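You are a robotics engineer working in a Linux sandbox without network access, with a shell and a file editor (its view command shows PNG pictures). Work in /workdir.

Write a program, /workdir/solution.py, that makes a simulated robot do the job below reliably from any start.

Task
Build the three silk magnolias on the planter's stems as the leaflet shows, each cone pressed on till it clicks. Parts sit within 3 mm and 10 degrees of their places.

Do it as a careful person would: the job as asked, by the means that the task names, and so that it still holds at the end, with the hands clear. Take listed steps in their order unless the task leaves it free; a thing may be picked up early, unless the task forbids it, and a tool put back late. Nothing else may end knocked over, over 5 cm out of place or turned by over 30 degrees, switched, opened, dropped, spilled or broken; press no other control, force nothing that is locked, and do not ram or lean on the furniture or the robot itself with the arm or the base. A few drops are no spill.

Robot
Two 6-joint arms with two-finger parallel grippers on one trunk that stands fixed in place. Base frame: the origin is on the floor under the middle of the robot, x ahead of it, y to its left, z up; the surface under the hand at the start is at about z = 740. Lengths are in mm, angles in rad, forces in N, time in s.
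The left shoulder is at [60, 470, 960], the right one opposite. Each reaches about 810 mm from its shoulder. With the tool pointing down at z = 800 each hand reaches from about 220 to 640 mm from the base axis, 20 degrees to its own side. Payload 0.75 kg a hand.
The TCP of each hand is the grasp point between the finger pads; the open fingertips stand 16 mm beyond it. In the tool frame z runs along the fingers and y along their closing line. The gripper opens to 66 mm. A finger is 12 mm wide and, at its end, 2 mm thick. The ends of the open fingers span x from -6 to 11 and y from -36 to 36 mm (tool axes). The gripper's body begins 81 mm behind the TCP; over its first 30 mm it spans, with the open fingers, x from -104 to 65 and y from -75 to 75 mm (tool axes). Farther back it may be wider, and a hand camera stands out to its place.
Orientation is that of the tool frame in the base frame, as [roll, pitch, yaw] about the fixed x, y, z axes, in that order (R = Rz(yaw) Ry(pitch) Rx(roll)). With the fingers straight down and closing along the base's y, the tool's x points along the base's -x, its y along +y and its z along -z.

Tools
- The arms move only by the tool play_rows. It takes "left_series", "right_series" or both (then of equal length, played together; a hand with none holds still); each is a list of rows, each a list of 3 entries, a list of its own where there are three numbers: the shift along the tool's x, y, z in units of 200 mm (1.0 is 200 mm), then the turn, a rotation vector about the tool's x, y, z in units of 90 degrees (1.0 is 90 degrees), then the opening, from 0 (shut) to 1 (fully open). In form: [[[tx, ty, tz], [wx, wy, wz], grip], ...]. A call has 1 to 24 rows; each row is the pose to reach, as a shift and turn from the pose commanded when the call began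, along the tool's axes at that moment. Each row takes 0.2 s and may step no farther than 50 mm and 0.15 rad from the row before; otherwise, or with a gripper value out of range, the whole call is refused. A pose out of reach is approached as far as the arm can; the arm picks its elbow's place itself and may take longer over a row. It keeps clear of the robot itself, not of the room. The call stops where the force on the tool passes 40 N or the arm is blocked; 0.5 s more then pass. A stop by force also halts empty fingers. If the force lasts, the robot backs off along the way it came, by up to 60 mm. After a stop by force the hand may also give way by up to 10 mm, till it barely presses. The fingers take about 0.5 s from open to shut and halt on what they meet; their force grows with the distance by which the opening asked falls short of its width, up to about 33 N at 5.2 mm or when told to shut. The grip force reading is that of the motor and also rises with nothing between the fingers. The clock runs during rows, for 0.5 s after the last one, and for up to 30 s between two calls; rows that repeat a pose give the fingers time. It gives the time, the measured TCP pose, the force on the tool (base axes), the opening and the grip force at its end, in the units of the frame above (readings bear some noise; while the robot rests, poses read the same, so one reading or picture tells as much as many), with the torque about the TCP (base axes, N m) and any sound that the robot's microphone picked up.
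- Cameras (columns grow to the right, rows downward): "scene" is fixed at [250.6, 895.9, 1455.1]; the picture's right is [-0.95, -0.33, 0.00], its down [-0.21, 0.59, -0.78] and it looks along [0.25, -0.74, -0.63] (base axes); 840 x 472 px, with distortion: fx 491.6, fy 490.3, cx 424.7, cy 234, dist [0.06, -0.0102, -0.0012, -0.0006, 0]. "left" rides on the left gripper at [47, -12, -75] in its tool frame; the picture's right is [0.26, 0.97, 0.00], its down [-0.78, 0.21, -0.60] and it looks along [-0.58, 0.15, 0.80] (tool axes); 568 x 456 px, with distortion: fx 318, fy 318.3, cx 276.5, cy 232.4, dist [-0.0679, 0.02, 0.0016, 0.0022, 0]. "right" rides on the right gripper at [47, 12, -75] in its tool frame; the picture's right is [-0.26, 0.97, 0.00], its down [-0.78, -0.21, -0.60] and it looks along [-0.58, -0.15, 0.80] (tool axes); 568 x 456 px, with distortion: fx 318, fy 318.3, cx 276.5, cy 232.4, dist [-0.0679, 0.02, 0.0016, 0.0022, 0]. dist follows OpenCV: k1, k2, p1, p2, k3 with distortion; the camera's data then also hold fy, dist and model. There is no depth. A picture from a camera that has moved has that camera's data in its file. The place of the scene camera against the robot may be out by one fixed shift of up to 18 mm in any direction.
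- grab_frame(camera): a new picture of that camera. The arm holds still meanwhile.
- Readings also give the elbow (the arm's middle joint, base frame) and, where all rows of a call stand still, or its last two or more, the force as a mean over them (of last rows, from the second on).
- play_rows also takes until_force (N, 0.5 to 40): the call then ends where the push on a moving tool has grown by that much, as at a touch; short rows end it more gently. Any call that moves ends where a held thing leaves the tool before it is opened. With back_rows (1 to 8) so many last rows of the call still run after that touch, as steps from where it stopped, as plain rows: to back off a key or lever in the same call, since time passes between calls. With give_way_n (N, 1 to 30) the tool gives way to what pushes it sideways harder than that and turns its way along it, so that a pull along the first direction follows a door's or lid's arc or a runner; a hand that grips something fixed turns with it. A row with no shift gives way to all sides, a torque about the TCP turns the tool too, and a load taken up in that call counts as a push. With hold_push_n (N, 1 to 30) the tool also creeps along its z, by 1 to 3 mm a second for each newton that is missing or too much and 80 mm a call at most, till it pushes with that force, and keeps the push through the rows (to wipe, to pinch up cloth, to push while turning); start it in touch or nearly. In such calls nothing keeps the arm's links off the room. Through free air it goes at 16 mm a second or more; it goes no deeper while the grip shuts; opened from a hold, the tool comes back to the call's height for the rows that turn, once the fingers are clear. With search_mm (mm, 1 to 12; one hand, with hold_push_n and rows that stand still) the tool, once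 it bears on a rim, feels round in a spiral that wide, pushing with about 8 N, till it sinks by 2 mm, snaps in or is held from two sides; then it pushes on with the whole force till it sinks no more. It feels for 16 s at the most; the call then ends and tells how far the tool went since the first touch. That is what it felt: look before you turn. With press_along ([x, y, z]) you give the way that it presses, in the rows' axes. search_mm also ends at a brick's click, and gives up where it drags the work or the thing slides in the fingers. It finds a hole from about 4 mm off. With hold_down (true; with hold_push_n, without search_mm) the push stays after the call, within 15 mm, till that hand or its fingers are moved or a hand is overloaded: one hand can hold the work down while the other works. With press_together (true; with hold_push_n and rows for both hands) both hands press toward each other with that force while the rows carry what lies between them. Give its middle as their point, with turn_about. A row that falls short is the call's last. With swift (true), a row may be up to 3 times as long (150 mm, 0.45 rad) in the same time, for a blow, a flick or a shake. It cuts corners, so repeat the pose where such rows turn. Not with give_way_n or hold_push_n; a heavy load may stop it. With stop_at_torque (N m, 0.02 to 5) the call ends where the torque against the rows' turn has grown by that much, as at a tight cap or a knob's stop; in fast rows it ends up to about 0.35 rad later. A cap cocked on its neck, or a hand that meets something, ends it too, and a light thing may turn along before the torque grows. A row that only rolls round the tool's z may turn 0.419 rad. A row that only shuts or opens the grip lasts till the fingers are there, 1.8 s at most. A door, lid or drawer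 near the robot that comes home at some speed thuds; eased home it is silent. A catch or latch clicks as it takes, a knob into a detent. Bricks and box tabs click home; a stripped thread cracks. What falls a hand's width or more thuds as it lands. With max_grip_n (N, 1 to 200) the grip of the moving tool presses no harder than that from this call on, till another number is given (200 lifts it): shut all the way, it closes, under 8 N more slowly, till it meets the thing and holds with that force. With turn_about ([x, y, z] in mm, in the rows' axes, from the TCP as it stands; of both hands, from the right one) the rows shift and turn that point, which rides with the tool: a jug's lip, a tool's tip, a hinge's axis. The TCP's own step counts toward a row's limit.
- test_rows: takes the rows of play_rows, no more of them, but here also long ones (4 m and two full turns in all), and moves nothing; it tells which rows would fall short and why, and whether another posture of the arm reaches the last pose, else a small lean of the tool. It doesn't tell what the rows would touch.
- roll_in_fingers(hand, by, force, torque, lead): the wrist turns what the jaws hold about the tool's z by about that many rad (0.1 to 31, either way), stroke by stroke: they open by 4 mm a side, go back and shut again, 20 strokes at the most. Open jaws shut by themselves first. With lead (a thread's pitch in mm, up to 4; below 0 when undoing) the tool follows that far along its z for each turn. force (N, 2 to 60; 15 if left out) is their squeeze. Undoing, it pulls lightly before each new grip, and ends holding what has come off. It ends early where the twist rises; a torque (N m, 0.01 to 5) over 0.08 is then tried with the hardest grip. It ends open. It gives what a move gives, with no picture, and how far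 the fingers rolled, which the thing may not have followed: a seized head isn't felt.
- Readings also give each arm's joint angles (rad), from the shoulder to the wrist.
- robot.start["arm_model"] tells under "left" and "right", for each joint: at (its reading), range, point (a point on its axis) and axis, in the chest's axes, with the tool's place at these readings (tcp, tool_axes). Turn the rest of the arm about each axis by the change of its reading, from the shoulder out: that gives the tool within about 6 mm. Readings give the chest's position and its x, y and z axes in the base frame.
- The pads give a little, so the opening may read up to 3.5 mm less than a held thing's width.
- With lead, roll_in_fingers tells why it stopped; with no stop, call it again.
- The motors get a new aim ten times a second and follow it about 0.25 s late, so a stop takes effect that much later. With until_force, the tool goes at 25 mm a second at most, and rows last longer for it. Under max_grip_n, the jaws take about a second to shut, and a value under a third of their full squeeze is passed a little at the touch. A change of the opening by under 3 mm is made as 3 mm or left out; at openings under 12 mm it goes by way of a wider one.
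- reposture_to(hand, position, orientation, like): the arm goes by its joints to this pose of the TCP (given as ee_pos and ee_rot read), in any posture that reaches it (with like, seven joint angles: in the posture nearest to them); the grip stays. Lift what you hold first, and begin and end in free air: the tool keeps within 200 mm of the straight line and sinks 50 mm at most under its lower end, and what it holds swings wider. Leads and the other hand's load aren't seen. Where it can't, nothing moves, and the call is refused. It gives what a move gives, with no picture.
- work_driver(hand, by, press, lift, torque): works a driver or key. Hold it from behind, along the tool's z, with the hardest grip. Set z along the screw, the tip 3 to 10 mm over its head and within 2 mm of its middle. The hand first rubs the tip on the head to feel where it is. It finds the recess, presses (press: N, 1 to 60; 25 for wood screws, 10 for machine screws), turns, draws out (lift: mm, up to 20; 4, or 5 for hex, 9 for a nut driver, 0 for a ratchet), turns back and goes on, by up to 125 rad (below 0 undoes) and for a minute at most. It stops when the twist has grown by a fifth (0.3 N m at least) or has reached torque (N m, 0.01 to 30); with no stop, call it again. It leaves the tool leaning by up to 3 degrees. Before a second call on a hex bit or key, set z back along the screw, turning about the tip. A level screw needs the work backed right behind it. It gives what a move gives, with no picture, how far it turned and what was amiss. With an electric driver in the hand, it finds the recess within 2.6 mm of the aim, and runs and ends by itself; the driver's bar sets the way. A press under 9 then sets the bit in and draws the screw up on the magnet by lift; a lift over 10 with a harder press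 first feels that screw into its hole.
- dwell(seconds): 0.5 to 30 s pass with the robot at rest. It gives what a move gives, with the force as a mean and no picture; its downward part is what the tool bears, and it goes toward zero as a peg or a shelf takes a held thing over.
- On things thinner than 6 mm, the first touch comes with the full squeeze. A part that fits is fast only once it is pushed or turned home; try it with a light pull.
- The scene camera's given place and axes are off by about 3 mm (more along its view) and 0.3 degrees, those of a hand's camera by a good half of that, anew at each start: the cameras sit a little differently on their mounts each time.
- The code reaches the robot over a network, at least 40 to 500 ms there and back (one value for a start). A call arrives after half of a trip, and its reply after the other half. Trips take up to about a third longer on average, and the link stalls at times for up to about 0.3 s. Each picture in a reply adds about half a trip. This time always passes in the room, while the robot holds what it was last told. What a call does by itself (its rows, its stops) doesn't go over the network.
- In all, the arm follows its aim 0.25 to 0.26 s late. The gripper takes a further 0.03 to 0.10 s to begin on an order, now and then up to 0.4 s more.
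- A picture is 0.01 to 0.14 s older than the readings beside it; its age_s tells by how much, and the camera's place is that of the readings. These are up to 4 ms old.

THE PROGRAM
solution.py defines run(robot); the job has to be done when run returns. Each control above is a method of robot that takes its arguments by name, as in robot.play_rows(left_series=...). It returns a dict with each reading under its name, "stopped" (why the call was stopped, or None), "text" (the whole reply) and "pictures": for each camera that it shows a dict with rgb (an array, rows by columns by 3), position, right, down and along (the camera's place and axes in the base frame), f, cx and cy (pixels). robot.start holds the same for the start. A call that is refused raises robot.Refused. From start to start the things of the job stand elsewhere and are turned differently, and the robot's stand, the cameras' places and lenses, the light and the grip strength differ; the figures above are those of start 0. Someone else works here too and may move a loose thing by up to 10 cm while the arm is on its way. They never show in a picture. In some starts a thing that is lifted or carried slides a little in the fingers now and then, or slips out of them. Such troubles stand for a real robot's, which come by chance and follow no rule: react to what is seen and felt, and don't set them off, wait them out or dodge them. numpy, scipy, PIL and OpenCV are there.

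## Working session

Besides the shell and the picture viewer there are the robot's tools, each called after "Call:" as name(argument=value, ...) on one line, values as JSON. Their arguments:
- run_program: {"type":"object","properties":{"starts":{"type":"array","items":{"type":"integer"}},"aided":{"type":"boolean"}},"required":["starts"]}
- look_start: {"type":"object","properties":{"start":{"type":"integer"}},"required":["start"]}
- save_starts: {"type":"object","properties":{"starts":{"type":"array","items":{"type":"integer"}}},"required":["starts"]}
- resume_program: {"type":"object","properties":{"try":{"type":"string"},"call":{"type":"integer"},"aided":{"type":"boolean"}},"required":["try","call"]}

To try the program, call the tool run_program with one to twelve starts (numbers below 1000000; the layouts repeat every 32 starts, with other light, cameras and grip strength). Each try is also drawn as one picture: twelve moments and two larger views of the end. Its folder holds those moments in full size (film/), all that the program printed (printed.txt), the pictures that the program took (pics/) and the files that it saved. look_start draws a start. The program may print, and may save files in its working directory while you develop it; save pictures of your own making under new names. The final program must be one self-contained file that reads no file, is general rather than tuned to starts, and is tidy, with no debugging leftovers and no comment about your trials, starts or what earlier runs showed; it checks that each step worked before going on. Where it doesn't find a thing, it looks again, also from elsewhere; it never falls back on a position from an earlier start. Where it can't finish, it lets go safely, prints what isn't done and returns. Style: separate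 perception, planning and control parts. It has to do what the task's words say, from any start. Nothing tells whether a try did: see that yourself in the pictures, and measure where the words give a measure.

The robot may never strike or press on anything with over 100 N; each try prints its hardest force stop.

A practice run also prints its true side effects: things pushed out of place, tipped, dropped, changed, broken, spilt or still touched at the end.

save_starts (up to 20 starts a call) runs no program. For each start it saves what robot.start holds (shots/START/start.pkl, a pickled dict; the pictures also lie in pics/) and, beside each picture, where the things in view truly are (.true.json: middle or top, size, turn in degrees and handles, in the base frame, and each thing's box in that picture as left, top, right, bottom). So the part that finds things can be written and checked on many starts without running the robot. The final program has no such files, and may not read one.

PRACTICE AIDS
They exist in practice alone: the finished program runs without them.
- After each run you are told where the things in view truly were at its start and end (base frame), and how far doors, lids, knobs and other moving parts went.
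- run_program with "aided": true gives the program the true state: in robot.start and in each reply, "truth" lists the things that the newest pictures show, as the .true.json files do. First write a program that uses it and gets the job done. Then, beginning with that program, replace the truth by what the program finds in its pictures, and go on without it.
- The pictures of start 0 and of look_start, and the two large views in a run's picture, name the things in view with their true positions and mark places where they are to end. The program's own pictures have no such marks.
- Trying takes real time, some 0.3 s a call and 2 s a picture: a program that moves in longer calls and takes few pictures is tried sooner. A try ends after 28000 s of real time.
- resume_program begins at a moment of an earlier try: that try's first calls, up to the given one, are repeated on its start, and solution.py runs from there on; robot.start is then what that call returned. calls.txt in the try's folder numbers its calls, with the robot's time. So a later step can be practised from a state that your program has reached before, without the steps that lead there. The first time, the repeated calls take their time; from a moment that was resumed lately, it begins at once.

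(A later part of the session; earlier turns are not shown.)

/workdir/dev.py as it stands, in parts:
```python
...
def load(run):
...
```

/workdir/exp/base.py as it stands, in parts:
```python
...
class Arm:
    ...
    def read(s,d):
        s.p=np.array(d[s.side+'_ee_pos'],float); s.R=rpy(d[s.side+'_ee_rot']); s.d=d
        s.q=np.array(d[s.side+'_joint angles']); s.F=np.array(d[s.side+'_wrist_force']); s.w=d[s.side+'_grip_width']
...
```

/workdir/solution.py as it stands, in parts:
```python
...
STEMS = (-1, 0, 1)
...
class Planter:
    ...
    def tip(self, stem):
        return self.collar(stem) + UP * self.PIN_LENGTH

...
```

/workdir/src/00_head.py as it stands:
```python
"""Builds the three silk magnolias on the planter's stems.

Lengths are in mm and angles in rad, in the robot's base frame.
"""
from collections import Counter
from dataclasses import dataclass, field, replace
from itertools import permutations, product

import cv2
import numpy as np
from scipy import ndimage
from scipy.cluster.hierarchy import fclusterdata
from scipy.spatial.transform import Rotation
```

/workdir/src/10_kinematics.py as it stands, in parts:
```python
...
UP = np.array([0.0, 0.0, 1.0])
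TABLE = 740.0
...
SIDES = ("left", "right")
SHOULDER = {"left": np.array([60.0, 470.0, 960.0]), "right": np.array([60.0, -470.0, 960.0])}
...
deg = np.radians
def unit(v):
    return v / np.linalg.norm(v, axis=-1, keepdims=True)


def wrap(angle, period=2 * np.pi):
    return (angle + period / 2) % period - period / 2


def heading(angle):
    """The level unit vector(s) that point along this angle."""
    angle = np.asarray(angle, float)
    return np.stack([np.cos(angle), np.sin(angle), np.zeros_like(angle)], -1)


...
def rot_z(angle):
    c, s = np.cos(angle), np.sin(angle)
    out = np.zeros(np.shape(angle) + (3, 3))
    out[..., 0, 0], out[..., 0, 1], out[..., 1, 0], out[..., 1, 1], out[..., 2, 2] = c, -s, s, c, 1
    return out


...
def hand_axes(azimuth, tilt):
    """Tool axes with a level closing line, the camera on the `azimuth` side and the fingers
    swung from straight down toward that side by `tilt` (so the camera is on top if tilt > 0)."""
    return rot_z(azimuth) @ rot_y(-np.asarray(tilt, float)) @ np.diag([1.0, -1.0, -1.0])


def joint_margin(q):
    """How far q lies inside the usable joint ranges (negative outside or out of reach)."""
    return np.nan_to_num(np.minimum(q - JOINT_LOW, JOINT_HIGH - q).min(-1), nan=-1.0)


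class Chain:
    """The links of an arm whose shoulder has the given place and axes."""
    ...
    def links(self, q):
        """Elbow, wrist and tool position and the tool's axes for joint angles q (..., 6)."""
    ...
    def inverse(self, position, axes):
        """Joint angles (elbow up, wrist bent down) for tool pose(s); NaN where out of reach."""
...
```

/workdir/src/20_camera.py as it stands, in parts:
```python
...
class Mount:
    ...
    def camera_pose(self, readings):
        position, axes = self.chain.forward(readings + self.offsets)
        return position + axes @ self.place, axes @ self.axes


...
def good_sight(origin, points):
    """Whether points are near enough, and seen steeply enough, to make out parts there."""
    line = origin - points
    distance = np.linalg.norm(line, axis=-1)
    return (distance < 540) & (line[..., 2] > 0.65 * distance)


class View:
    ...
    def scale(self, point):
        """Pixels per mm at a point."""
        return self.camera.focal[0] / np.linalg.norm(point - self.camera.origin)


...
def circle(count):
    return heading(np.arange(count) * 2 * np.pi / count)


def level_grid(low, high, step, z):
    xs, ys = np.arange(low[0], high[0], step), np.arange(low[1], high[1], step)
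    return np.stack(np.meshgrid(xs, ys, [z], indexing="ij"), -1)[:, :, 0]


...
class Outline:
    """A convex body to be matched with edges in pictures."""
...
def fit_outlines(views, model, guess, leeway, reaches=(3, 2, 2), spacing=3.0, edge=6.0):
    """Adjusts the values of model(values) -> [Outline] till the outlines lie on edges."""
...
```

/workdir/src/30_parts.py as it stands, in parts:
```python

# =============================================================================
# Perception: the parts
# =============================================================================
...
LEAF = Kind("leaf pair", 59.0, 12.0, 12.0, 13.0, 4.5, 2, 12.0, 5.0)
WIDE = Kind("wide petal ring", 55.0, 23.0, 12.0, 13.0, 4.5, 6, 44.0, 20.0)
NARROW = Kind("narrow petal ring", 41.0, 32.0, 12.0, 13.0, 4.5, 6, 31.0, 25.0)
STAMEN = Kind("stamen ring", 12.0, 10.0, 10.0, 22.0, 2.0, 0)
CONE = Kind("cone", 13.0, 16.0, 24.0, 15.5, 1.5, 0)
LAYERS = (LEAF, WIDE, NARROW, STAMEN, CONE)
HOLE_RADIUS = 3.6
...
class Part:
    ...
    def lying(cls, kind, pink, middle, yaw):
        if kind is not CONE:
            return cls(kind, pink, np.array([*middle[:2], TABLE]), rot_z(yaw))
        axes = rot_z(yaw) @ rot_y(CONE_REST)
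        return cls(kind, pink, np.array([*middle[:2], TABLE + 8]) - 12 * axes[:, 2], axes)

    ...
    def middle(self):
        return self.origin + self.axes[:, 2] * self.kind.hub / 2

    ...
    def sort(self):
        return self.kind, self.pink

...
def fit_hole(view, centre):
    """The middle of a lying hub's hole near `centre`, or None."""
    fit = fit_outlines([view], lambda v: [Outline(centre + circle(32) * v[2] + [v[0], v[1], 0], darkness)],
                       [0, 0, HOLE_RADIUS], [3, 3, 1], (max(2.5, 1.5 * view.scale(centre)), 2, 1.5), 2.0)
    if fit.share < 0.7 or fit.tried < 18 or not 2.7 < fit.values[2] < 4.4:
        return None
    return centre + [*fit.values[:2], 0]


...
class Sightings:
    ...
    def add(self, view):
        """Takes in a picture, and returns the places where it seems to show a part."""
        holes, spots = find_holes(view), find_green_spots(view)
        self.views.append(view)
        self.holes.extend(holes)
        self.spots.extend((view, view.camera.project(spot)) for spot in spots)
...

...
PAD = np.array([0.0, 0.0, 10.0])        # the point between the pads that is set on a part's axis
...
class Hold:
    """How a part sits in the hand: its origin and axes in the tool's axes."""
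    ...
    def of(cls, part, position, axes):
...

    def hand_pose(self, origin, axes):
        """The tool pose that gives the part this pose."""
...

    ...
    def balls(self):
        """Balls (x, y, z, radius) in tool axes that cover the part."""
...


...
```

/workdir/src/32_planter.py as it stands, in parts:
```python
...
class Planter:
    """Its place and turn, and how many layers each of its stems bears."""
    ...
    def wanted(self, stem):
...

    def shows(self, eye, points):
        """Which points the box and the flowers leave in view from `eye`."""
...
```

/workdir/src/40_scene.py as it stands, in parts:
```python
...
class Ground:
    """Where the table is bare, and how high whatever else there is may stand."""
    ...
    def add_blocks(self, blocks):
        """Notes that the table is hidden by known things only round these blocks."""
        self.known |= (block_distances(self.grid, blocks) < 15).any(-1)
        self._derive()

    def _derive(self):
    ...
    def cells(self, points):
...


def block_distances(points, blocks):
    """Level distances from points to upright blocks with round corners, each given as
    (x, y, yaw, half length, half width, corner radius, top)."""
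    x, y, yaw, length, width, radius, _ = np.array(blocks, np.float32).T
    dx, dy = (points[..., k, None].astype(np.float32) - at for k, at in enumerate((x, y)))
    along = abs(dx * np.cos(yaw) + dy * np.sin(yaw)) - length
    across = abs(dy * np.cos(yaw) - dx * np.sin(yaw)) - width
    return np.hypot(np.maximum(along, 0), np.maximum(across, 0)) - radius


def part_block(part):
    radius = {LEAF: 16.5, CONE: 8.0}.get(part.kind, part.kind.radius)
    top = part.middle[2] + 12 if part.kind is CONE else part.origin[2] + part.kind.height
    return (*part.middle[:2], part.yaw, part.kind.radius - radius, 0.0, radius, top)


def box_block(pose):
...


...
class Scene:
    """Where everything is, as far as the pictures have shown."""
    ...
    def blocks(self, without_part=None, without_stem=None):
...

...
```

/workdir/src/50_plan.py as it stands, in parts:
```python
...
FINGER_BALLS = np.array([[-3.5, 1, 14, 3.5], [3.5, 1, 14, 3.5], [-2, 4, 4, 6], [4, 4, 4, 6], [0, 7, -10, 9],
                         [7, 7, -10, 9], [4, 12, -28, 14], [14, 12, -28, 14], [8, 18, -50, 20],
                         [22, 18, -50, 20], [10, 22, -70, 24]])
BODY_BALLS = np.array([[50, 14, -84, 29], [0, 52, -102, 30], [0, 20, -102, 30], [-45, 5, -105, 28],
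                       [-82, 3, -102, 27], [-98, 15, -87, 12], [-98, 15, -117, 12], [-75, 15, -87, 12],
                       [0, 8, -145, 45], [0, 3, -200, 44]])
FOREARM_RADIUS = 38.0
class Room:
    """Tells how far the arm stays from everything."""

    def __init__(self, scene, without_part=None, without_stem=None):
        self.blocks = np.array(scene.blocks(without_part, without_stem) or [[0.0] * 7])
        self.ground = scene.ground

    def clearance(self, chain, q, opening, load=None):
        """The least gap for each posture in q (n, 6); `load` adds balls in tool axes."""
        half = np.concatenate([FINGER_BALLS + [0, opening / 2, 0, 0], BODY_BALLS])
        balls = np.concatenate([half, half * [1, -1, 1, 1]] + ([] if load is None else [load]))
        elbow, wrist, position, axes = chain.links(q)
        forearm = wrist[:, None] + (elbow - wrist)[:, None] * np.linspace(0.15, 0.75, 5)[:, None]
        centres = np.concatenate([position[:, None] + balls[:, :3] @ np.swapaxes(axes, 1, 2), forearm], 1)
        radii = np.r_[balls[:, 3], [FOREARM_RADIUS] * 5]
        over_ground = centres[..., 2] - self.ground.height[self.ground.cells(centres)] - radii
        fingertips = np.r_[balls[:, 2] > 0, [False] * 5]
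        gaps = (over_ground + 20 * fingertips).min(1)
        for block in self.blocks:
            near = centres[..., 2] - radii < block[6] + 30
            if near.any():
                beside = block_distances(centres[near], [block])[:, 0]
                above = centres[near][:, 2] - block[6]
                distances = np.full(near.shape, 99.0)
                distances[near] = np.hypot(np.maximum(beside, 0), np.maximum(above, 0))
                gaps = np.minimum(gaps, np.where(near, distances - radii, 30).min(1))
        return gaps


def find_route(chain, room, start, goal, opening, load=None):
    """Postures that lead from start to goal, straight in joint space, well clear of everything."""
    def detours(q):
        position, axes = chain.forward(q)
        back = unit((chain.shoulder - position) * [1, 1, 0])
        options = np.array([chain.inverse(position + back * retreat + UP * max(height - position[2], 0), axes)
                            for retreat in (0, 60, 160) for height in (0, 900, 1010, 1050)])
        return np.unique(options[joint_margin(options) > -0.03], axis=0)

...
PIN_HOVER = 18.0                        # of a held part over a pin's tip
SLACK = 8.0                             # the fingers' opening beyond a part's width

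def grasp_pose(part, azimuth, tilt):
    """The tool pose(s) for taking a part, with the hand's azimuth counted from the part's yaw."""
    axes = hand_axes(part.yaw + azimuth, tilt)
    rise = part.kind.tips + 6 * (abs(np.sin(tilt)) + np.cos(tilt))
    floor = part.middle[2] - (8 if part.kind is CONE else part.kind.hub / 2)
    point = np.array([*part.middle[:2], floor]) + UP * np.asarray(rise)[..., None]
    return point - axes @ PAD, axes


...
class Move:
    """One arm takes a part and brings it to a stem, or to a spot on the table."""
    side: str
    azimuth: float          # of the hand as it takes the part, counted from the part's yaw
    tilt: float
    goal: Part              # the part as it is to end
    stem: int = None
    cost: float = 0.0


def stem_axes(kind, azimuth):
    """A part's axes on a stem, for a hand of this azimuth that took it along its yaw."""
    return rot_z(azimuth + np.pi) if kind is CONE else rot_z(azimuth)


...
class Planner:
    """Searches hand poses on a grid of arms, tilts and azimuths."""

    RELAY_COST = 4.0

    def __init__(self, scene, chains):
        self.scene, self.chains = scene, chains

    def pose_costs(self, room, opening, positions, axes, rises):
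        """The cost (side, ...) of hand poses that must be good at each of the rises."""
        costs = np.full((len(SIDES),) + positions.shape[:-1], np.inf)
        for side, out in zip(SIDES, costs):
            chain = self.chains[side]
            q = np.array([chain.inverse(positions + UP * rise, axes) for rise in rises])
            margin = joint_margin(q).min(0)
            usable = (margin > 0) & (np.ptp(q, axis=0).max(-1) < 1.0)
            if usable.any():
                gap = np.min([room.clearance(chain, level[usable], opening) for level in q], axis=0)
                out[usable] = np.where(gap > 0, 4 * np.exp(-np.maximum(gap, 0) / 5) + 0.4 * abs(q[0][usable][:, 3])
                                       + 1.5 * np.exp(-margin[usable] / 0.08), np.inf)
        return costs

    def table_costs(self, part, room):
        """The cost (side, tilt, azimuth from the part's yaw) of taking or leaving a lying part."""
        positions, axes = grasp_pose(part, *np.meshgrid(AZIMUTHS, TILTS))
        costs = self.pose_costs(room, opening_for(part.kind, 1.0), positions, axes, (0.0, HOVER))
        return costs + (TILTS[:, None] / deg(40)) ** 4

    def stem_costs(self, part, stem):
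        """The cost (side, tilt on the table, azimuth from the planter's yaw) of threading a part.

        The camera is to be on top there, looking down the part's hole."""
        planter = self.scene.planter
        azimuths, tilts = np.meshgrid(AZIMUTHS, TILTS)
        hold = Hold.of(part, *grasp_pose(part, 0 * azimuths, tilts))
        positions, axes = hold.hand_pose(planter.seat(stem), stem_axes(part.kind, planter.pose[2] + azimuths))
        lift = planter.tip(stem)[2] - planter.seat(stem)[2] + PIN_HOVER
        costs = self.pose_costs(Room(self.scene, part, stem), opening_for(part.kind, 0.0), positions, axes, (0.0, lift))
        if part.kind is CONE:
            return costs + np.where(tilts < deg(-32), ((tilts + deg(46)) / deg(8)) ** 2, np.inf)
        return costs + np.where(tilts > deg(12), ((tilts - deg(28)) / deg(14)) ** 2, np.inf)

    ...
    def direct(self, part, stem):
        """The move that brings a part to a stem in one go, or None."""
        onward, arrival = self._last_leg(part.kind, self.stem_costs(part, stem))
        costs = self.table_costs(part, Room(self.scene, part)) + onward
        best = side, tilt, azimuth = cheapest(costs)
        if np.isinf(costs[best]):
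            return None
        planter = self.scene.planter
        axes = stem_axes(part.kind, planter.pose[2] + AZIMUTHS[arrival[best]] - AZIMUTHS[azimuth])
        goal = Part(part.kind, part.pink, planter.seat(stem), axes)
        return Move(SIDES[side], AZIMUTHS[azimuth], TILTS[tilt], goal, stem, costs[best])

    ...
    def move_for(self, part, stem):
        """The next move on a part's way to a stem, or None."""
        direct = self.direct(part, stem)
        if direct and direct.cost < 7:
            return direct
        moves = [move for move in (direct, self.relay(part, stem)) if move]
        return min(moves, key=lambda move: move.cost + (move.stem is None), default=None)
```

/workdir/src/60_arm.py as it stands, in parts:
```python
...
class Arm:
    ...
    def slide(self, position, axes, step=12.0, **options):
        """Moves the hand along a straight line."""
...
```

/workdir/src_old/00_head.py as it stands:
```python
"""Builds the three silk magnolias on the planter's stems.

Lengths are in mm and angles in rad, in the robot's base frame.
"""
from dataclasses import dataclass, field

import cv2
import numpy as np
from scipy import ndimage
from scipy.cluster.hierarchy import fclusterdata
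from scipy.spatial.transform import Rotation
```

View /workdir/v/a.png

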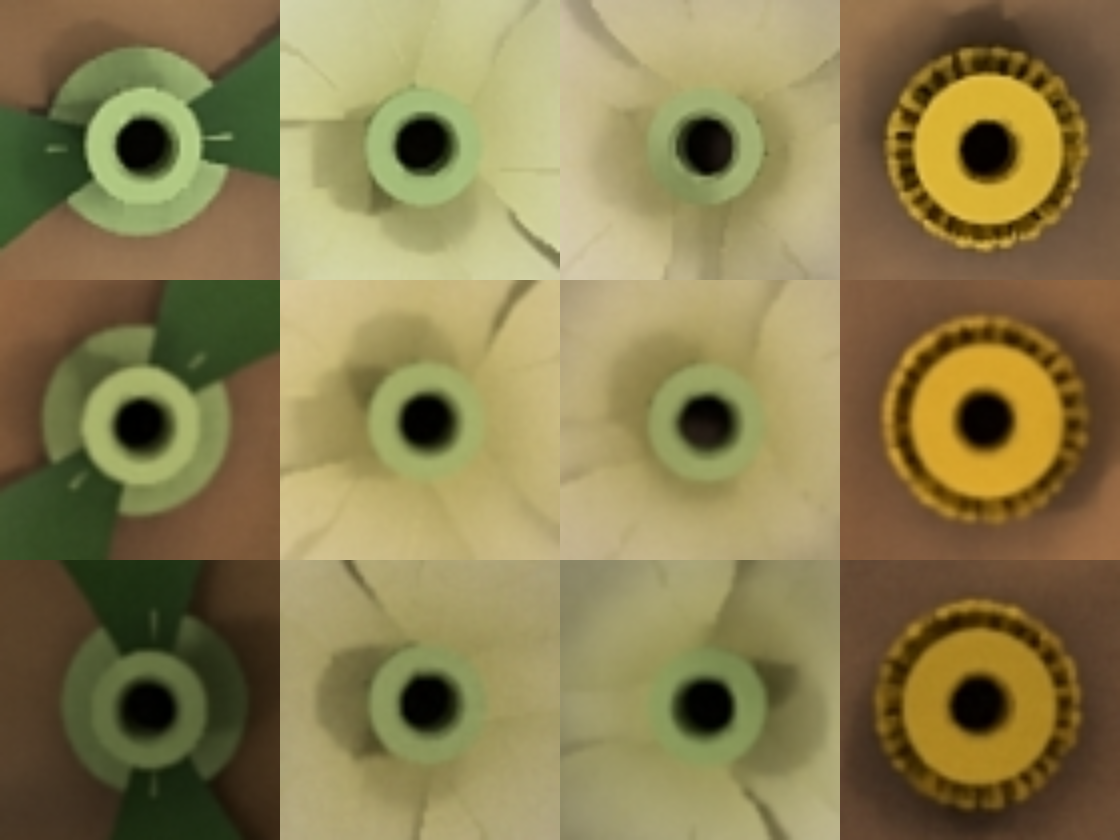

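```bash
cd /workdir && python3 - <<'E'
s=open('src/30_parts.py').read()
s=s.replace('''    fit = fit_outlines([view], lambda v: [Outline(centre + circle(32) * v[2] + [v[0], v[1], 0], darkness)],
                       [0, 0, HOLE_RADIUS], [3, 3, 1], (max(2.5, 1.5 * view.scale(centre)), 2, 1.5), 2.0)
    if fit.share < 0.7 or fit.tried < 18 or not 2.7 < fit.values[2] < 4.4:''','''    scale = view.scale(centre)
    fit = fit_outlines([view], lambda v: [Outline(centre + circle(32) * v[2] + [v[0], v[1], 0], darkness)],
                       [0, 0, HOLE_RADIUS], [3, 3, 1], (max(2.5, 1.5 * scale), 2, 1.5), 2.0)
    if fit.share < (0.7 if scale < 1.5 else 0.4) or fit.tried < 18 or not 2.7 < fit.values[2] < 4.4:''')
open('src/30_parts.py','w').write(s)
s=open('src/50_plan.py').read()
a=s.index('# =============================================================================\n# Planning: how to take')
open('src/50_room.py','w').write(s[:a].rstrip()+'\n')
E
rm src/50_plan.py
cat > src/52_moves.py <<'E'


# =============================================================================
# Planning: how to take a part and bring it to its stem
# =============================================================================

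AZIMUTHS = deg(np.arange(0, 360, 5.0))
TILTS = deg(np.arange(-50, 46, 5.0))
HOVER = 55.0        # of the hand over a part on the table
PIN_HOVER = 18.0    # of a held part over a pin's tip
SLACK = 8.0         # the fingers' opening beyond a part's width


def grasp_pose(part, azimuth, tilt):
    """The tool pose(s) for taking a part, with the hand's azimuth counted from the part's yaw."""
    axes = hand_axes(part.yaw + azimuth, tilt)
    rise = part.kind.tips + 6 * (abs(np.sin(tilt)) + np.cos(tilt))
    floor = part.middle[2] - (8 if part.kind is CONE else part.kind.hub / 2)
    point = np.array([*part.middle[:2], floor]) + UP * np.asarray(rise)[..., None]
    return point - axes @ PAD, axes


def opening_for(kind, azimuth=0.0):
    return kind.width + SLACK + (10 * abs(np.sin(azimuth)) if kind is CONE else 0)


def stem_axes(kind, azimuth):
    """A part's axes on a stem, for a hand of this azimuth that took it along its yaw."""
    return rot_z(azimuth + np.pi) if kind is CONE else rot_z(azimuth)


def cheapest(costs):
    return np.unravel_index(np.argmin(costs), costs.shape)


@dataclass
class Move:
    """One arm takes a part and brings it to a stem, or to a spot on the table."""
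    part: Part
    side: str
    azimuth: float          # of the hand as it takes the part, counted from the part's yaw
    tilt: float
    goal: Part              # the part as it is to end
    stem: int = None
    cost: float = 0.0

    def distances(self):
        """How many grid steps each grasp (side, tilt, azimuth) lies from that of this move."""
        steps = np.maximum(abs(TILTS - self.tilt)[:, None], abs(wrap(AZIMUTHS - self.azimuth))) / deg(5)
        return np.array([steps if side == self.side else steps + np.inf for side in SIDES])


class Planner:
    """Searches hand poses on a grid of arms, tilts and azimuths."""

    RELAY_COST = 4.0

    def __init__(self, scene, chains):
        self.scene, self.chains = scene, chains

    def supposing(self, **changes):
        """The planner for a changed scene."""
        return Planner(replace(self.scene, **changes), self.chains)

    def when_due(self, kind):
        """The planner for the time when the flowers have grown to this layer."""
        layer, planter = LAYERS.index(kind), self.scene.planter
        return self.supposing(planter=Planter(planter.pose, {
            stem: max(count, layer + abs(stem)) for stem, count in planter.layers.items()}))

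    def pose_costs(self, room, opening, positions, axes, rises):
        """The cost (side, ...) of hand poses that must be good at each of the rises."""
        costs = np.full((len(SIDES),) + positions.shape[:-1], np.inf)
        for side, out in zip(SIDES, costs):
            chain = self.chains[side]
            q = np.array([chain.inverse(positions + UP * rise, axes) for rise in rises])
            margin = joint_margin(q).min(0)
            usable = (margin > 0) & (np.ptp(q, axis=0).max(-1) < 1.0)
            if usable.any():
                gap = np.min([room.clearance(chain, level[usable], opening) for level in q], axis=0)
                out[usable] = np.where(gap > 0, 4 * np.exp(-np.maximum(gap, 0) / 5) + 0.4 * abs(q[0][usable][:, 3])
                                       + 1.5 * np.exp(-margin[usable] / 0.08), np.inf)
        return costs

    def table_costs(self, part, room=None):
        """The cost (side, tilt, azimuth from the part's yaw) of taking or leaving a lying part."""
        positions, axes = grasp_pose(part, *np.meshgrid(AZIMUTHS, TILTS))
        costs = self.pose_costs(room or Room(self.scene, part), opening_for(part.kind, 1.0), positions, axes, (0.0, HOVER))
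        return costs + (TILTS[:, None] / deg(40)) ** 4 + sum(4.0 * (move.distances() < 3.5) for move in part.mishaps)

    def stem_costs(self, kind, stem, lifted=None):
        """The cost (side, tilt on the table, azimuth from the planter's yaw) of threading a part.

        The camera is to be on top there, looking down the part's hole."""
        planter, part = self.scene.planter, Part.lying(kind, False, (0.0, 0.0), 0.0)
        seat = planter.place(stem, kind).origin
        azimuths, tilts = np.meshgrid(AZIMUTHS, TILTS)
        if kind is CONE:
            costs = np.where(tilts < deg(-32), ((tilts + deg(46)) / deg(8)) ** 2, np.inf)
        else:
            costs = np.where(tilts > deg(12), ((tilts - deg(28)) / deg(14)) ** 2, np.inf)
        costs, usable = np.array([costs] * len(SIDES)), np.isfinite(costs)
        hold = Hold.of(part, *grasp_pose(part, 0 * azimuths[usable], tilts[usable]))
        positions, axes = hold.hand_pose(seat, stem_axes(kind, planter.pose[2] + azimuths[usable]))
        lift = planter.tip(stem)[2] - seat[2] + PIN_HOVER
        costs[:, usable] += self.pose_costs(Room(self.scene, lifted, stem), opening_for(kind), positions, axes, (0.0, lift))
        return costs

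    def last_leg(self, part, stem):
        """The cost (side, tilt, azimuth from the part's yaw) of going on to a stem from each grasp,
        and the index of the hand's azimuth at the stem."""
        count = len(AZIMUTHS)
        shifts = (np.arange(count)[:, None] + np.arange(0, count, count // (part.kind.lobes or count))) % count
        options = self.stem_costs(part.kind, stem, part)[..., shifts]
        if part.kind is CONE:
            options[:, :, 1:] = np.inf
        return options.min(-1), shifts[np.arange(count), options.argmin(-1)]

    def direct(self, part, stem):
        """The move that brings a part to a stem in one go, or None."""
        onward, arrival = self.last_leg(part, stem)
        costs = self.table_costs(part) + onward
        best = side, tilt, azimuth = cheapest(costs)
        if np.isinf(costs[best]):
            return None
        planter = self.scene.planter
        goal = planter.place(stem, part.kind)
        goal.axes = stem_axes(part.kind, planter.pose[2] + AZIMUTHS[arrival[best]] - AZIMUTHS[azimuth])
        return Move(part, SIDES[side], AZIMUTHS[azimuth], TILTS[tilt], goal, stem, costs[best])

    def free_spots(self, part, shunned):
        """Places on the bare table, and for each the room that the part has there at each yaw."""
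        ground, kind = self.scene.ground, part.kind
        spots = level_grid((290, -340), (640, 470), 15.0, TABLE).reshape(-1, 3)
        radius = 16.5 if kind is LEAF else kind.radius
        offsets = heading(AZIMUTHS[::3, None]) * np.linspace(-1, 1, 5)[:, None] * (kind.radius - radius)
        discs = spots[:, None, None] + offsets
        gaps = block_distances(discs, [*self.scene.blocks(part), *shunned]).min(-1)
        inland = ndimage.distance_transform_edt(ground.level)[ground.cells(discs)] * ground.STEP
        gaps = np.minimum(gaps, inland - 10).min(-1).repeat(3, axis=1) - radius
        usable = gaps.max(1) > 10
        return spots[usable], gaps[usable]

    def relay(self, part, stem=None, shunned=(), taking=None):
        """The move that lays a part where it can be taken when it is due and, if a stem is given,
        from where it can be brought to that stem; or None. `taking` gives the grasps' costs."""
        taking = self.table_costs(part) if taking is None else taking
        if part.kind is CONE:
            taking = taking + 6 * np.sin(AZIMUTHS) ** 2 + 6 * np.sin(2 * AZIMUTHS) ** 2
        onward = np.zeros_like(taking) if stem is None else self.last_leg(part, stem)[0]
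        spots, gaps = self.free_spots(part, shunned)
        if np.isinf(taking.min()) or np.isinf(onward.min()) or not len(spots):
            return None

        def strain(costs):
            reach = np.array([np.linalg.norm((spots - SHOULDER[side])[:, :2], axis=1) for side in SIDES])
            return (costs.min((1, 2))[:, None] + (np.maximum(reach - 560, 0) / 80) ** 2).min(0)

        promise = (strain(taking) + strain(onward) + 4 * np.exp(-gaps.max(1) / 25)
                   + np.linalg.norm(spots - part.middle, axis=1) / 500)
        room, count = Room(self.when_due(part.kind).scene, part), len(AZIMUTHS)
        turned = (np.arange(count)[:, None] + np.arange(count)) % count
        best = None
        for attempt in range(40):
            k = np.argmin(promise)
            if np.isinf(promise[k]) or (best and attempt >= 8):
                break
            promise[np.linalg.norm(spots - spots[k], axis=1) < 25] = np.inf
            there = self.table_costs(Part.lying(part.kind, part.pink, spots[k], 0.0), room)[..., turned]
            first, second = there + taking[:, :, None], there + onward[:, :, None]
            costs = (first.min((0, 1, 3)) + second.min((0, 1, 3)) + self.RELAY_COST * (1 + part.relays)
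                     + np.where(gaps[k] > 10, 4 * np.exp(-gaps[k] / 15), np.inf))
            yaw = np.argmin(costs)
            if costs[yaw] < (best.cost if best else np.inf):
                side, tilt, azimuth = cheapest(first[:, :, yaw])
                goal = Part.lying(part.kind, part.pink, spots[k], AZIMUTHS[yaw])
                best = Move(part, SIDES[side], AZIMUTHS[azimuth], TILTS[tilt], goal, None, costs[yaw])
        return best

    def move_for(self, part, stem):
        """The next move on a part's way to a stem, or None."""
        direct = self.direct(part, stem)
        if direct and direct.cost < 7:
            return direct
        return min(filter(None, (direct, self.relay(part, stem))), key=lambda move: move.cost, default=None)

    def make_room(self, part, plan):
        """The move that takes away whichever other part keeps plan(planner) from finding a move; or None."""
        loose = self.scene.loose
        if not plan(self.supposing(loose=[part])):
            return None
        for blocker in sorted(loose, key=lambda other: np.linalg.norm(other.middle - part.middle))[1:]:
            others = [other for other in loose if other is not blocker]
            freed = plan(self.supposing(loose=others))
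            if freed:
                shunned = [(*at.middle[:2], 0, 0, 0, at.kind.radius + 35, 0) for at in (part, freed.goal, blocker)]
                move = self.relay(blocker, shunned=shunned)
                if move and plan(self.supposing(loose=others + [move.goal])):
                    return move
        return None
E
cat > src/54_strategy.py <<'E'


# =============================================================================
# Planning: what to do next
# =============================================================================

@dataclass
class Shift:
    """One arm takes the planter by its middle pin and slides it to a pose where all is in reach."""
    side: str
    axes: np.ndarray        # the hand's, as it takes hold
    pose: np.ndarray
    swept: list             # the blocks that the box passes through
    blockers: list          # the parts that lie in its way

    DEPTH = 11.0            # of the grip under the pin's tip
    HOVER = 35.0


class Strategy:
    """Follows the leaflet layer by layer, and first clears up whatever would hinder that."""

    def __init__(self, scene, chains):
        self.scene, self.planner = scene, Planner(scene, chains)

    def next_step(self, may_shift):
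        """The next Move or Shift, or None if nothing more can be done."""
        return (may_shift and self.rearrangement()) or self.rescue() or self.assembly()

    def wanted_parts(self):
        sorts = {part.sort for stem in STEMS for part in self.scene.planter.wanted(stem)}
        return [part for part in self.scene.loose if part.sort in sorts]

    def assembly(self):
        """The next move for the lowest layer that can go on."""
        planter, planner = self.scene.planter, self.planner
        for layer, kind in enumerate(LAYERS):
            stems = [stem for stem in STEMS if planter.layers[stem] == layer]
            pairs = [(part, stem) for stem in stems for part in self.scene.loose
                     if part.sort == planter.place(stem, kind).sort]
            costs = {pair: min(move.cost, 12) if (move := planner.direct(*pair)) else 12 for pair in pairs}

            def outlook(pair):
                """The cost of the whole layer if it begins with this pair."""
                parts, rest = list({p for p, _ in pairs} - {pair[0]}), [s for s in stems if s != pair[1]]
                return costs[pair] + min(sum(costs.get(other, 30) for other in zip(order, rest))
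                                         for order in permutations(parts + [None] * len(rest), len(rest)))

            pairs.sort(key=lambda pair: outlook(pair) + 0.1 * costs[pair])
            for group in ([pair for pair in pairs if pair[1]], [pair for pair in pairs if not pair[1]]):
                for part, stem in group:
                    if move := planner.move_for(part, stem):
                        return move
                for part, stem in group:
                    if move := planner.make_room(part, lambda other: other.move_for(part, stem)):
                        return move
        return None

    def rescue(self):
        """The move that takes a part from where the growing flowers would shut it in, or None."""
        for part in self.wanted_parts():
            later = self.planner.when_due(part.kind).supposing(loose=[])
            if part.relays == 0 and later.table_costs(part).min() > self.planner.supposing(loose=[]).table_costs(part).min() + 2.5:
                move = self.planner.relay(part) or self.planner.make_room(part, lambda other: other.relay(part))
                if move:
                    return move
        return None

    def hindrances(self, planter, parts):
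        """What it costs to take each of the parts, and to serve each stem, with the planter placed so."""
        bare = self.planner.supposing(planter=planter, loose=[])
        for part in parts:
            yield bare.table_costs(part).min()
        for stem, kind in product(STEMS, (CONE, LEAF, STAMEN)):
            if planter.layers[stem] <= LAYERS.index(kind):
                yield bare.when_due(kind).stem_costs(kind, stem).min()

    def rearrangement(self):
        """If a part or a stem is out of reach: the planter's shift, or a move that clears its way."""
        planter, parts = self.scene.planter, self.wanted_parts()
        costs = list(self.hindrances(planter, parts))
        if max(costs, default=0) < np.inf or planter.layers[0] > LAYERS.index(STAMEN):
            return None
        stuck = [part for part, cost in zip(parts, costs) if np.isinf(cost)]
        for shift in self.shifts(stuck):
            if not shift.blockers:
                return shift
            for part in shift.blockers:
                def clear(planner):
                    return planner.relay(part, shunned=[np.add(block, [0, 0, 0, 0, 0, 15, 0]) for block in shift.swept])
                if move := clear(self.planner) or self.planner.make_room(part, clear):
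                    return move
        return None

    def slides(self, stuck):
        """The ways in which the planter could slide over the table: (effort, pose, swept blocks, blockers)."""
        scene, planter = self.scene, self.scene.planter
        outline = level_grid((-150, -50), (151, 51), 10.0, 0.0).reshape(-1, 3)
        outlines = [part.middle + circle(16) * [part.kind.radius, 16 if part.kind is LEAF else part.kind.radius, 0]
                    @ rot_z(part.yaw).T for part in scene.loose]
        for length, way, twist in product(range(25, 116, 15), deg(np.arange(0, 360, 20)), deg([0, -12, 12, -24, 24])):
            if abs(twist) > length / 150:
                continue
            change = np.array([*length * heading(way)[:2], twist])
            poses = [planter.pose + change * share for share in (0.35, 0.7, 1.0, (1.0, 1.0, 0.5))]
            under = np.array([[*pose[:2], 0] + outline @ rot_z(pose[2]).T for pose in poses])
            swept = [box_block(pose) for pose in poses]
            if scene.ground.level[scene.ground.cells(under)].all():
                blockers = [part for part, rim in zip(scene.loose, outlines) if block_distances(rim, swept).min() < 8]
                if not set(blockers) & set(stuck):
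                    effort = (length / 40) ** 2 + abs(twist) / deg(12) + 2 * len(blockers)
                    yield effort, poses[2], swept, blockers

    def shifts(self, stuck):
        """The best few shifts after which nothing is out of reach."""
        planter, found = self.scene.planter, []
        axes = hand_axes(*np.meshgrid(AZIMUTHS, TILTS[TILTS >= 0]))

        def grips(placed, turned):
            positions = placed.tip(0) - UP * Shift.DEPTH - turned @ PAD
            room = Room(replace(self.scene, planter=placed), without_stem=0)
            return self.planner.pose_costs(room, 20.0, positions, turned, (0.0, Shift.HOVER))

        taking = grips(planter, axes) + ((TILTS[TILTS >= 0, None] - deg(20)) / deg(20)) ** 2
        for effort, pose, swept, blockers in sorted(self.slides(stuck), key=lambda slide: slide[0]):
            if len(found) >= 3 and effort + 4 > found[0][0]:
                break
            placed, worst = Planter(pose, planter.layers), 0.0
            near = [part for part in self.wanted_parts() if part not in blockers + stuck
                    and block_distances(part.middle, swept[2:3])[0] < 130]
            for cost in self.hindrances(placed, stuck + near):
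                worst = max(worst, cost)
                if np.isinf(worst):
                    break
            else:
                costs = taking + grips(placed, rot_z(pose[2] - planter.pose[2]) @ axes)
                best = cheapest(costs)
                if np.isfinite(costs[best]):
                    found.append((effort + 1.5 * worst, Shift(SIDES[best[0]], axes[best[1:]], pose, swept, blockers)))
                    found.sort(key=lambda pair: pair[0])
        return [shift for _, shift in found[:4]]
E
cat > src/56_lookouts.py <<'E'


# =============================================================================
# Planning: where to look from
# =============================================================================

def lookout(side, reach, angle, height, azimuth, tilt):
    """A posture with the hand in the air; the angles are in degrees and count toward the other arm."""
    mirror = 1 if side == "right" else -1
    position = SHOULDER[side] * [1, 1, 0] + reach * heading(deg(mirror * angle)) + UP * height
    return Chain(SHOULDER[side]).inverse(position, hand_axes(deg(mirror * (angle + azimuth)), deg(tilt)))


REST = (300, 5, 1070, -120, -25)
# These look over an arm's half of the table with the wrist in varied postures, as calibration needs.
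SURVEY = ((370, 15, 1020, -30, 40), (560, 55, 1020, -45, 40), (470, 35, 1020, -60, 30),
          (540, 15, 1020, -75, 30), (500, 25, 1050, -90, 30), (530, 35, 1020, -135, 0),
          (550, 30, 1050, 165, -20), (510, 20, 1020, 105, 20), (590, 45, 1020, 45, 30))


class Lookouts:
    """Chooses postures from which the hand cameras see given points."""

    def __init__(self, samples):
        """Takes a picture of each hand, to know which part of it the open fingers leave free."""
        self.samples, self.postures = samples, {}
        for side in SIDES:
            q = np.array([lookout(side, *values) for values in product(
                (320, 420, 510, 590), range(-10, 75, 14), (990, 1050), range(0, 360, 30), (-10, 15, 40))])
            self.postures[side] = q[(joint_margin(q) > 0.08) & (q[:, 2] > 0.9)]

    def best(self, scene, points, weights, shunned):
        """The side and posture that show most of the weighted points from none of the shunned places,
        which points they show, and where the camera then is."""
        options = []
        for side, sample in self.samples.items():
            mount, q = sample.mount, self.postures[side]
            eyes, axes = mount.camera_pose(q - mount.offsets)
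            usable = Room(scene).clearance(mount.chain, q, 66.0) > 25
            for place in shunned:
                usable &= np.linalg.norm(eyes - place, axis=1) > 70
            q, eyes, axes = q[usable], eyes[usable, None], axes[usable]
            local = (points - eyes) @ axes
            pixels = local[..., :2] / np.maximum(local[..., 2:], 1) * sample.camera.focal + sample.camera.centre
            free = np.pad(np.isfinite(sample.image[..., 0]), 1)
            free = cv2.erode(free.astype(np.uint8), np.ones((41, 41), np.uint8)) > 0
            columns, rows = np.moveaxis(np.clip(pixels, 0, np.array(free.shape[::-1]) - 1).astype(int), -1, 0)
            seen = free[rows, columns] & good_sight(eyes, points) & scene.planter.shows(eyes, points)
            gains = (seen * unit(eyes - points)[..., 2] * (900 - np.linalg.norm(eyes - points, axis=2))) @ weights
            k = np.argmax(gains)
            options.append((gains[k], side, q[k], seen[k], eyes[k, 0]))
        return max(options, key=lambda option: option[0])[1:]
E
cat > off.py <<'E'
exec(open('dev.py').read())
import warnings; warnings.simplefilter('ignore')
KN={'leaf pair':LEAF,'wide petal ring':WIDE,'narrow petal ring':NARROW,'stamen ring':STAMEN,'flower cone':CONE}
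CH={s:Chain(SHOULDER[s]) for s in SIDES}
def scenes():
    SC=pickle.load(open('/workdir/scenes.pkl','rb')); K={k.name:k for k in LAYERS}; out=[]
    for S in SC:
        g=Ground(); g.wood,g.known=S.ground.wood,S.ground.known; g._derive()
        out.append(Scene(Planter(S.planter.pose),[Part(K[p.kind.name],p.pink,p.origin,p.axes) for p in S.loose],g))
    return out
E
cat > plan_all.py <<'E'
exec(open('off.py').read())
SC=scenes()
def routeok(S,m):
    p=m.part; ch=CH[m.side]; pos,ax=grasp_pose(p,m.azimuth,m.tilt); h=Hold.of(p,pos,ax); a=ch.inverse(pos+HOVER*UP,ax)
    pos2,ax2=h.hand_pose(m.goal.origin,m.goal.axes); lift=HOVER if m.stem is None else S.planter.tip(m.stem)[2]-m.goal.origin[2]+PIN_HOVER
    b=ch.inverse(pos2+lift*UP,ax2); assert joint_margin(b)>0
    return find_route(ch,Room(S,p),a,b,p.kind.width,h.balls()) is not None and find_route(ch,Room(S),lookout(m.side,*REST),a,30) is not None
for s in map(int,sys.argv[1:]):
    S=SC[s]; T=Strategy(S,CH); o=[]; t=time.time(); n=0
    for k in range(50):
        m=T.next_step(n<4)
        if m is None: break
        if isinstance(m,Shift):
            d=m.pose-S.planter.pose; o.append('SHIFT[%s %.0f,%.0f,%.0f]'%(m.side[0],d[0],d[1],np.degrees(d[2]))); S.planter.pose=m.pose; n+=1; continue
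        tag=m.part.kind.name[0]+m.side[0].upper()+('' if routeok(S,m) else 'NOROUTE'); S.loose.remove(m.part)
        if m.stem is None: m.goal.relays=m.part.relays+1; S.loose.append(m.goal); tag+='>'
        else: S.planter.layers[m.stem]+=1; tag+='%.0f'%m.cost
        o.append(tag)
    print(s,'OK' if not S.loose else 'LEFT '+str([str(p) for p in S.loose]),len(o),' '.join(o),'%.0fs'%(time.time()-t),flush=True)
E
export OMP_NUM_THREADS=1 OPENBLAS_NUM_THREADS=1; (timeout 560 python3 plan_all.py $(seq 0 15) > o1.txt 2>&1 & timeout 560 python3 plan_all.py $(seq 16 31) > o2.txt 2>&1; wait); cat o1.txt o2.txt
```

```text
0 OK 21 lL> SHIFT[l -38,-14,-12] lL1 lR2 lR> lL1 wL0 wL3 wL0 nL1 nR1 nR> nL1 sL1 sL3 sL5 cR3 cR> cL3 cL> cL3 80s
1 OK 17 lR1 lL1 lR3 wL0 wL2 wL1 nR0 nR> nL0 nR3 sL1 sR1 sL1 cR3 cL3 cR> cR2 69s
2 OK 24 sR> SHIFT[r -38,14,-12] lL> cR> lR1 lL1 lR1 wL0 wL> wL> wR2 wL1 nR1 nR> nL1 nR0 sR1 sL1 sR1 cR3 cL> cL3 cR> cR3 118s
3 LEFT ['stamen ring', 'cone'] 16 lR1 lL8 lR3 wL7 wL> wR2 wL> wR1 nR0 nR> nL7 nR1 sR1 sR1 cR4 cR4 184s
4 OK 18 lL1 lR2 lLNOROUTE4 wL0 wL> wR1 wL1 nL1 nR1 nR> nL1 sL1 sR1 sR> sL1 cR3 cL3 cR4 102s
16 OK 21 lL1 lR3 lR> lL1 wL0 wL0 wL0 nR1 nR> nL1 nR> nL1 sL0 sL1 sL1 cL> cL3 cL> cL3 cR> cL3 95s
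17 OK 20 lL> cR> lL1 lR1 lR> lL1 wL0 wL2 wL1 nR0 nL1 nR> nL1 sR1 sL1 sL1 cL3 cR3 cL> cL3 64s
18 OK 18 lR1 lL1 lR> lL1 wL0 wL3 wL1 nR0 nR> nL1 nR> nL1 sL1 sR1 sL1 cL3 cL3 cL5 83s
19 OK 20 cL> lL1 lL> lL1 lR3 wL0 wL1 wL0 nR1 nR> nL1 nR4 sL0 sL1 sL1 cL4 cL> cL3 cL> cL3 72s
20 OK 18 cL> lL1 lR1 lR> lL1 wL0 wL2 wL1 nR0 nL1 nR3 sL0 sR1 sL1 cL4 cL5 cL> cL3 90s
21 OK 21 SHIFT[l -54,45,0] lR0 lL1 lL> lL1 wL0 wL1 wL1 nR0 nL1 nR> nL1 sR0 sL0 sL1 cL> cL3 cR> cR3 cR> cR3 99s
```

```bash
cd /workdir && export OMP_NUM_THREADS=1 OPENBLAS_NUM_THREADS=1; python3 -m cProfile -s tottime plan_all.py 1 2>&1 | head -30
```

```text
         598977 function calls (581486 primitive calls) in 1.972 seconds

   Ordered by: internal time

   ncalls  tottime  percall  cumtime  percall filename:lineno(function)
    70/67    0.177    0.003    0.190    0.003 {built-in method _imp.create_dynamic}
      384    0.143    0.000    0.143    0.000 {built-in method marshal.loads}
      758    0.110    0.000    0.110    0.000 {method 'read' of '_io.BufferedReader' objects}
    411/1    0.090    0.000    1.976    1.976 {built-in method builtins.exec}
    70/55    0.060    0.001    0.156    0.003 {built-in method _imp.exec_dynamic}
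      758    0.050    0.000    0.050    0.000 {built-in method _io.open_code}
     2121    0.038    0.000    0.038    0.000 {built-in method posix.stat}
      239    0.037    0.000    0.037    0.000 {built-in method builtins.eval}
  536/112    0.034    0.000    0.097    0.001 _parser.py:451(_parse_sub)
      384    0.029    0.000    0.176    0.000 <frozen importlib._bootstrap_external>:779(_compile_bytecode)
    35870    0.028    0.000    0.031    0.000 {built-in method builtins.isinstance}
  697/112    0.027    0.000    0.096    0.001 _parser.py:511(_parse)
  612/574    0.026    0.000    0.115    0.000 {built-in method builtins.__build_class__}
    28640    0.025    0.000    0.025    0.000 {method 'append' of 'list' objects}
      872    0.023    0.000    0.112    0.000 <frozen importlib._bootstrap_external>:1621(find_spec)
       36    0.019    0.001    0.035    0.001 __init__.py:358(namedtuple)
      823    0.019    0.000    0.069    0.000 <frozen importlib._bootstrap>:304(acquire)
 1285/112    0.019    0.000    0.058    0.001 _compiler.py:37(_compile)
     4620    0.018    0.000    0.023    0.000 <frozen importlib._bootstrap_external>:131(_path_join)
     1299    0.017    0.000    0.017    0.000 {method 'findall' of 're.Pattern' objects}
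 5347/138    0.016    0.000    0.037    0.000 copy.py:119(deepcopy)
      384    0.015    0.000    0.395    0.001 <frozen importlib._bootstrap_external>:1090(get_code)
     1299    0.015    0.000    0.061    0.000 textwrap.py:419(dedent)
    14484    0.014    0.000    0.014    0.000 {method 'get' of 'dict' objects}
73674/72359    0.013    0.000    0.021    0.000 {built-in method builtins.len}
```

```bash
cd /workdir && export OMP_NUM_THREADS=1 OPENBLAS_NUM_THREADS=1; cat > prof.py <<'E'
import cProfile,pstats,sys
sys.argv=sys.argv[1:]
p=cProfile.Profile(); p.enable()
exec(open(sys.argv[0]).read())
p.disable(); pstats.Stats(p).sort_stats('tottime').print_stats(12)
E
python3 prof.py plan_all.py 1 2>&1 | cut -c1-150 | head -30
```

```text
1 OK 17 lR1 lL1 lR3 wL0 wL2 wL1 nR0 nR> nL0 nR3 sL1 sR1 sL1 cR3 cL3 cR> cR2 91s
         2435541 function calls (2417753 primitive calls) in 92.684 seconds

   Ordered by: internal time
   List reduced from 2375 to 12 due to restriction <12>

   ncalls  tottime  percall  cumtime  percall filename:lineno(function)
     2954   61.243    0.021   85.314    0.029 <string>:1100(clearance)
    35479   10.496    0.000   15.698    0.000 <string>:1002(block_distances)
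   112014    3.494    0.000    3.494    0.000 {method 'reduce' of 'numpy.ufunc' objects}
    78794    3.383    0.000    3.383    0.000 {method 'astype' of 'numpy.ndarray' objects}
     2956    1.336    0.000    2.672    0.001 <string>:997(cells)
     3455    1.322    0.000    2.107    0.001 <string>:109(inverse)
   106437    1.232    0.000    4.466    0.000 <string>:1006(<genexpr>)
     3022    0.811    0.000    1.352    0.000 <string>:96(links)
    30700    0.556    0.000    0.643    0.000 <string>:52(rot_z)
    87394    0.469    0.000    0.469    0.000 {built-in method builtins.abs}
```

```bash
cd /workdir && python3 - <<'E'
s=open('src/50_room.py').read()
a=s.index('    def clearance('); b=s.index('def find_route(')
s=s[:a]+'''    def clearance(self, chain, q, opening, load=None):
        """The least gap, up to AMPLE, for each posture in q (n, 6); `load` adds balls in tool axes."""
        half = np.concatenate([FINGER_BALLS + [0, opening / 2, 0, 0], BODY_BALLS])
        balls = np.concatenate([half, half * [1, -1, 1, 1]] + ([] if load is None else [load]))
        elbow, wrist, position, axes = chain.links(q)
        forearm = wrist[:, None] + (elbow - wrist)[:, None] * np.linspace(0.15, 0.75, 5)[:, None]
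        centres = np.concatenate([position[:, None] + balls[:, :3] @ np.swapaxes(axes, 1, 2), forearm], 1)
        radii = np.r_[balls[:, 3], [FOREARM_RADIUS] * 5]
        bottoms = centres[..., 2] - radii
        fingertips = np.r_[balls[:, 2] > 0, [False] * 5]
        gaps = bottoms - self.ground.height[self.ground.cells(centres)] + 20 * fingertips
        gaps = np.minimum(gaps, self.AMPLE).ravel()

        order = np.argsort(bottoms.ravel())
        x, y, z = (centres[..., k].ravel()[order].astype(np.float32) for k in range(3))
        bottoms, radii = bottoms.ravel()[order], radii[order % len(radii)]
        for block in self.blocks.tolist():
            low = np.searchsorted(bottoms, block[6] + self.AMPLE)
            span = sum(block[3:6]) + radii.max() + self.AMPLE
            near = np.flatnonzero((abs(x[:low] - block[0]) < span) & (abs(y[:low] - block[1]) < span))
            if len(near):
                beside = np.maximum(block_distance(x[near], y[near], block), 0)
                distances = np.sqrt(beside ** 2 + np.maximum(z[near] - block[6], 0) ** 2) - radii[near]
                gaps[order[near]] = np.minimum(gaps[order[near]], distances)
        return gaps.reshape(len(q), -1).min(1)


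'''+s[b:]
s=s.replace('''    """Tells how far the arm stays from everything."""
''','''    """Tells how far the arm stays from everything."""

    AMPLE = 30.0
''')
open('src/50_room.py','w').write(s)
s=open('src/40_scene.py').read()
a=s.index('def block_distances('); b=s.index('def part_block(')
s=s[:a]+'''def block_distance(x, y, block):
    """Level distances to an upright block with round corners, which is given as
    (x, y, yaw, half length, half width, corner radius, top)."""
    at_x, at_y, yaw, length, width, radius, _ = map(float, block)
    dx, dy, c, s = x - at_x, y - at_y, float(np.cos(yaw)), float(np.sin(yaw))
    along, across = np.maximum(abs(dx * c + dy * s) - length, 0), np.maximum(abs(dy * c - dx * s) - width, 0)
    return np.sqrt(along ** 2 + across ** 2) - radius


def nearest_block(points, blocks):
    """Level distances from points to the nearest of some blocks."""
    x, y = (points[..., k].astype(np.float32) for k in range(2))
    return np.min([block_distance(x, y, block) for block in blocks], axis=0)


'''+s[b:]
s=s.replace("(block_distances(self.grid, blocks) < 15).any(-1)","nearest_block(self.grid, blocks) < 15")
open('src/40_scene.py','w').write(s)
s=open('src/52_moves.py').read()
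s=s.replace("block_distances(discs, [*self.scene.blocks(part), *shunned]).min(-1)","nearest_block(discs, [*self.scene.blocks(part), *shunned])")
s=s.replace('''    """Searches hand poses on a grid of arms, tilts and azimuths."""''','''    """Searches hand poses on a grid of arms, tilts and azimuths, for one state of the scene."""''')
s=s.replace('''        self.scene, self.chains = scene, chains

    def supposing''','''        self.scene, self.chains = scene, chains
        self.table_costs, self.stem_costs = cache(self.table_costs), cache(self.stem_costs)

    def supposing''')
s=s.replace("def stem_costs(self, kind, stem, lifted=None):","def stem_costs(self, kind, stem):").replace("Room(self.scene, lifted, stem)","Room(self.scene, without_stem=stem)").replace("self.stem_costs(part.kind, stem, part)","self.stem_costs(part.kind, stem)")
open('src/52_moves.py','w').write(s)
s=open('src/54_strategy.py').read()
s=s.replace("block_distances(rim, swept).min()","nearest_block(rim, swept).min()").replace("block_distances(part.middle, swept[2:3])[0]","nearest_block(part.middle, swept[2:3])")
s=s.replace('''        self.scene, self.planner = scene, Planner(scene, chains)
''','''        self.scene, self.planner = scene, Planner(scene, chains)
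        self.alone = self.planner.supposing(loose=[])       # as if a part had no neighbours
''')
s=s.replace('''            later = self.planner.when_due(part.kind).supposing(loose=[])
            if part.relays == 0 and later.table_costs(part).min() > self.planner.supposing(loose=[]).table_costs(part).min() + 2.5:
''','''            now = self.alone.table_costs(part).min()
            if part.relays == 0 and self.alone.when_due(part.kind).table_costs(part).min() > now + 2.5:
''')
s=s.replace('''    def hindrances(self, planter, parts):
        """What it costs to take each of the parts, and to serve each stem, with the planter placed so."""
        bare = self.planner.supposing(planter=planter, loose=[])
        for part in parts:
            yield bare.table_costs(part).min()
        for stem, kind in product(STEMS, (CONE, LEAF, STAMEN)):
            if planter.layers[stem] <= LAYERS.index(kind):
                yield bare.when_due(kind).stem_costs(kind, stem).min()
''','''    @staticmethod
    def hindrances(planner, parts):
        """What it costs to take each of the parts, and to serve each stem."""
        for part in parts:
            yield planner.table_costs(part).min()
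        for stem, kind in product(STEMS, (CONE, LEAF, STAMEN)):
            if planner.scene.planter.layers[stem] <= LAYERS.index(kind):
                yield planner.when_due(kind).stem_costs(kind, stem).min()
''')
s=s.replace("list(self.hindrances(planter, parts))","list(self.hindrances(self.alone, parts))").replace("self.hindrances(placed, stuck + near)","self.hindrances(self.alone.supposing(planter=placed), stuck + near)")
open('src/54_strategy.py','w').write(s)
s=open('src/00_head.py').read()
s=s.replace("from itertools","from functools import cache\nfrom itertools")
open('src/00_head.py','w').write(s)
s=open('plan_all.py').read()
s=s.replace("T=Strategy(S,CH); ","").replace("T.next_step","Strategy(S,CH).next_step")
open('plan_all.py','w').write(s)
E
export OMP_NUM_THREADS=1 OPENBLAS_NUM_THREADS=1; python3 prof.py plan_all.py 1 2>&1 | cut -c1-150 | head -20
```

```text
1 OK 17 lR1 lL1 lR3 wL0 wL2 wL1 nR0 nR> nL0 nR3 sL1 sR1 sL1 cR3 cL3 cR> cR2 17s
         2494112 function calls (2476325 primitive calls) in 18.750 seconds

   Ordered by: internal time
   List reduced from 2391 to 12 due to restriction <12>

   ncalls  tottime  percall  cumtime  percall filename:lineno(function)
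     2288    5.692    0.002   13.499    0.006 <string>:1108(clearance)
     2288    1.189    0.001    1.189    0.001 {method 'argsort' of 'numpy.ndarray' objects}
    62652    1.158    0.000    1.158    0.000 {method 'reduce' of 'numpy.ufunc' objects}
     2571    0.874    0.000    1.408    0.001 <string>:110(inverse)
    14030    0.865    0.000    0.917    0.000 <string>:1003(block_distance)
     2290    0.847    0.000    1.740    0.001 <string>:998(cells)
     2356    0.534    0.000    0.910    0.000 <string>:97(links)
   121266    0.387    0.000    0.387    0.000 {built-in method builtins.abs}
    22880    0.374    0.000    0.436    0.000 <string>:53(rot_z)
    55680    0.365    0.000    0.365    0.000 {method 'ravel' of 'numpy.ndarray' objects}
     9152    0.357    0.000    0.791    0.000 <string>:1122(<genexpr>)
```

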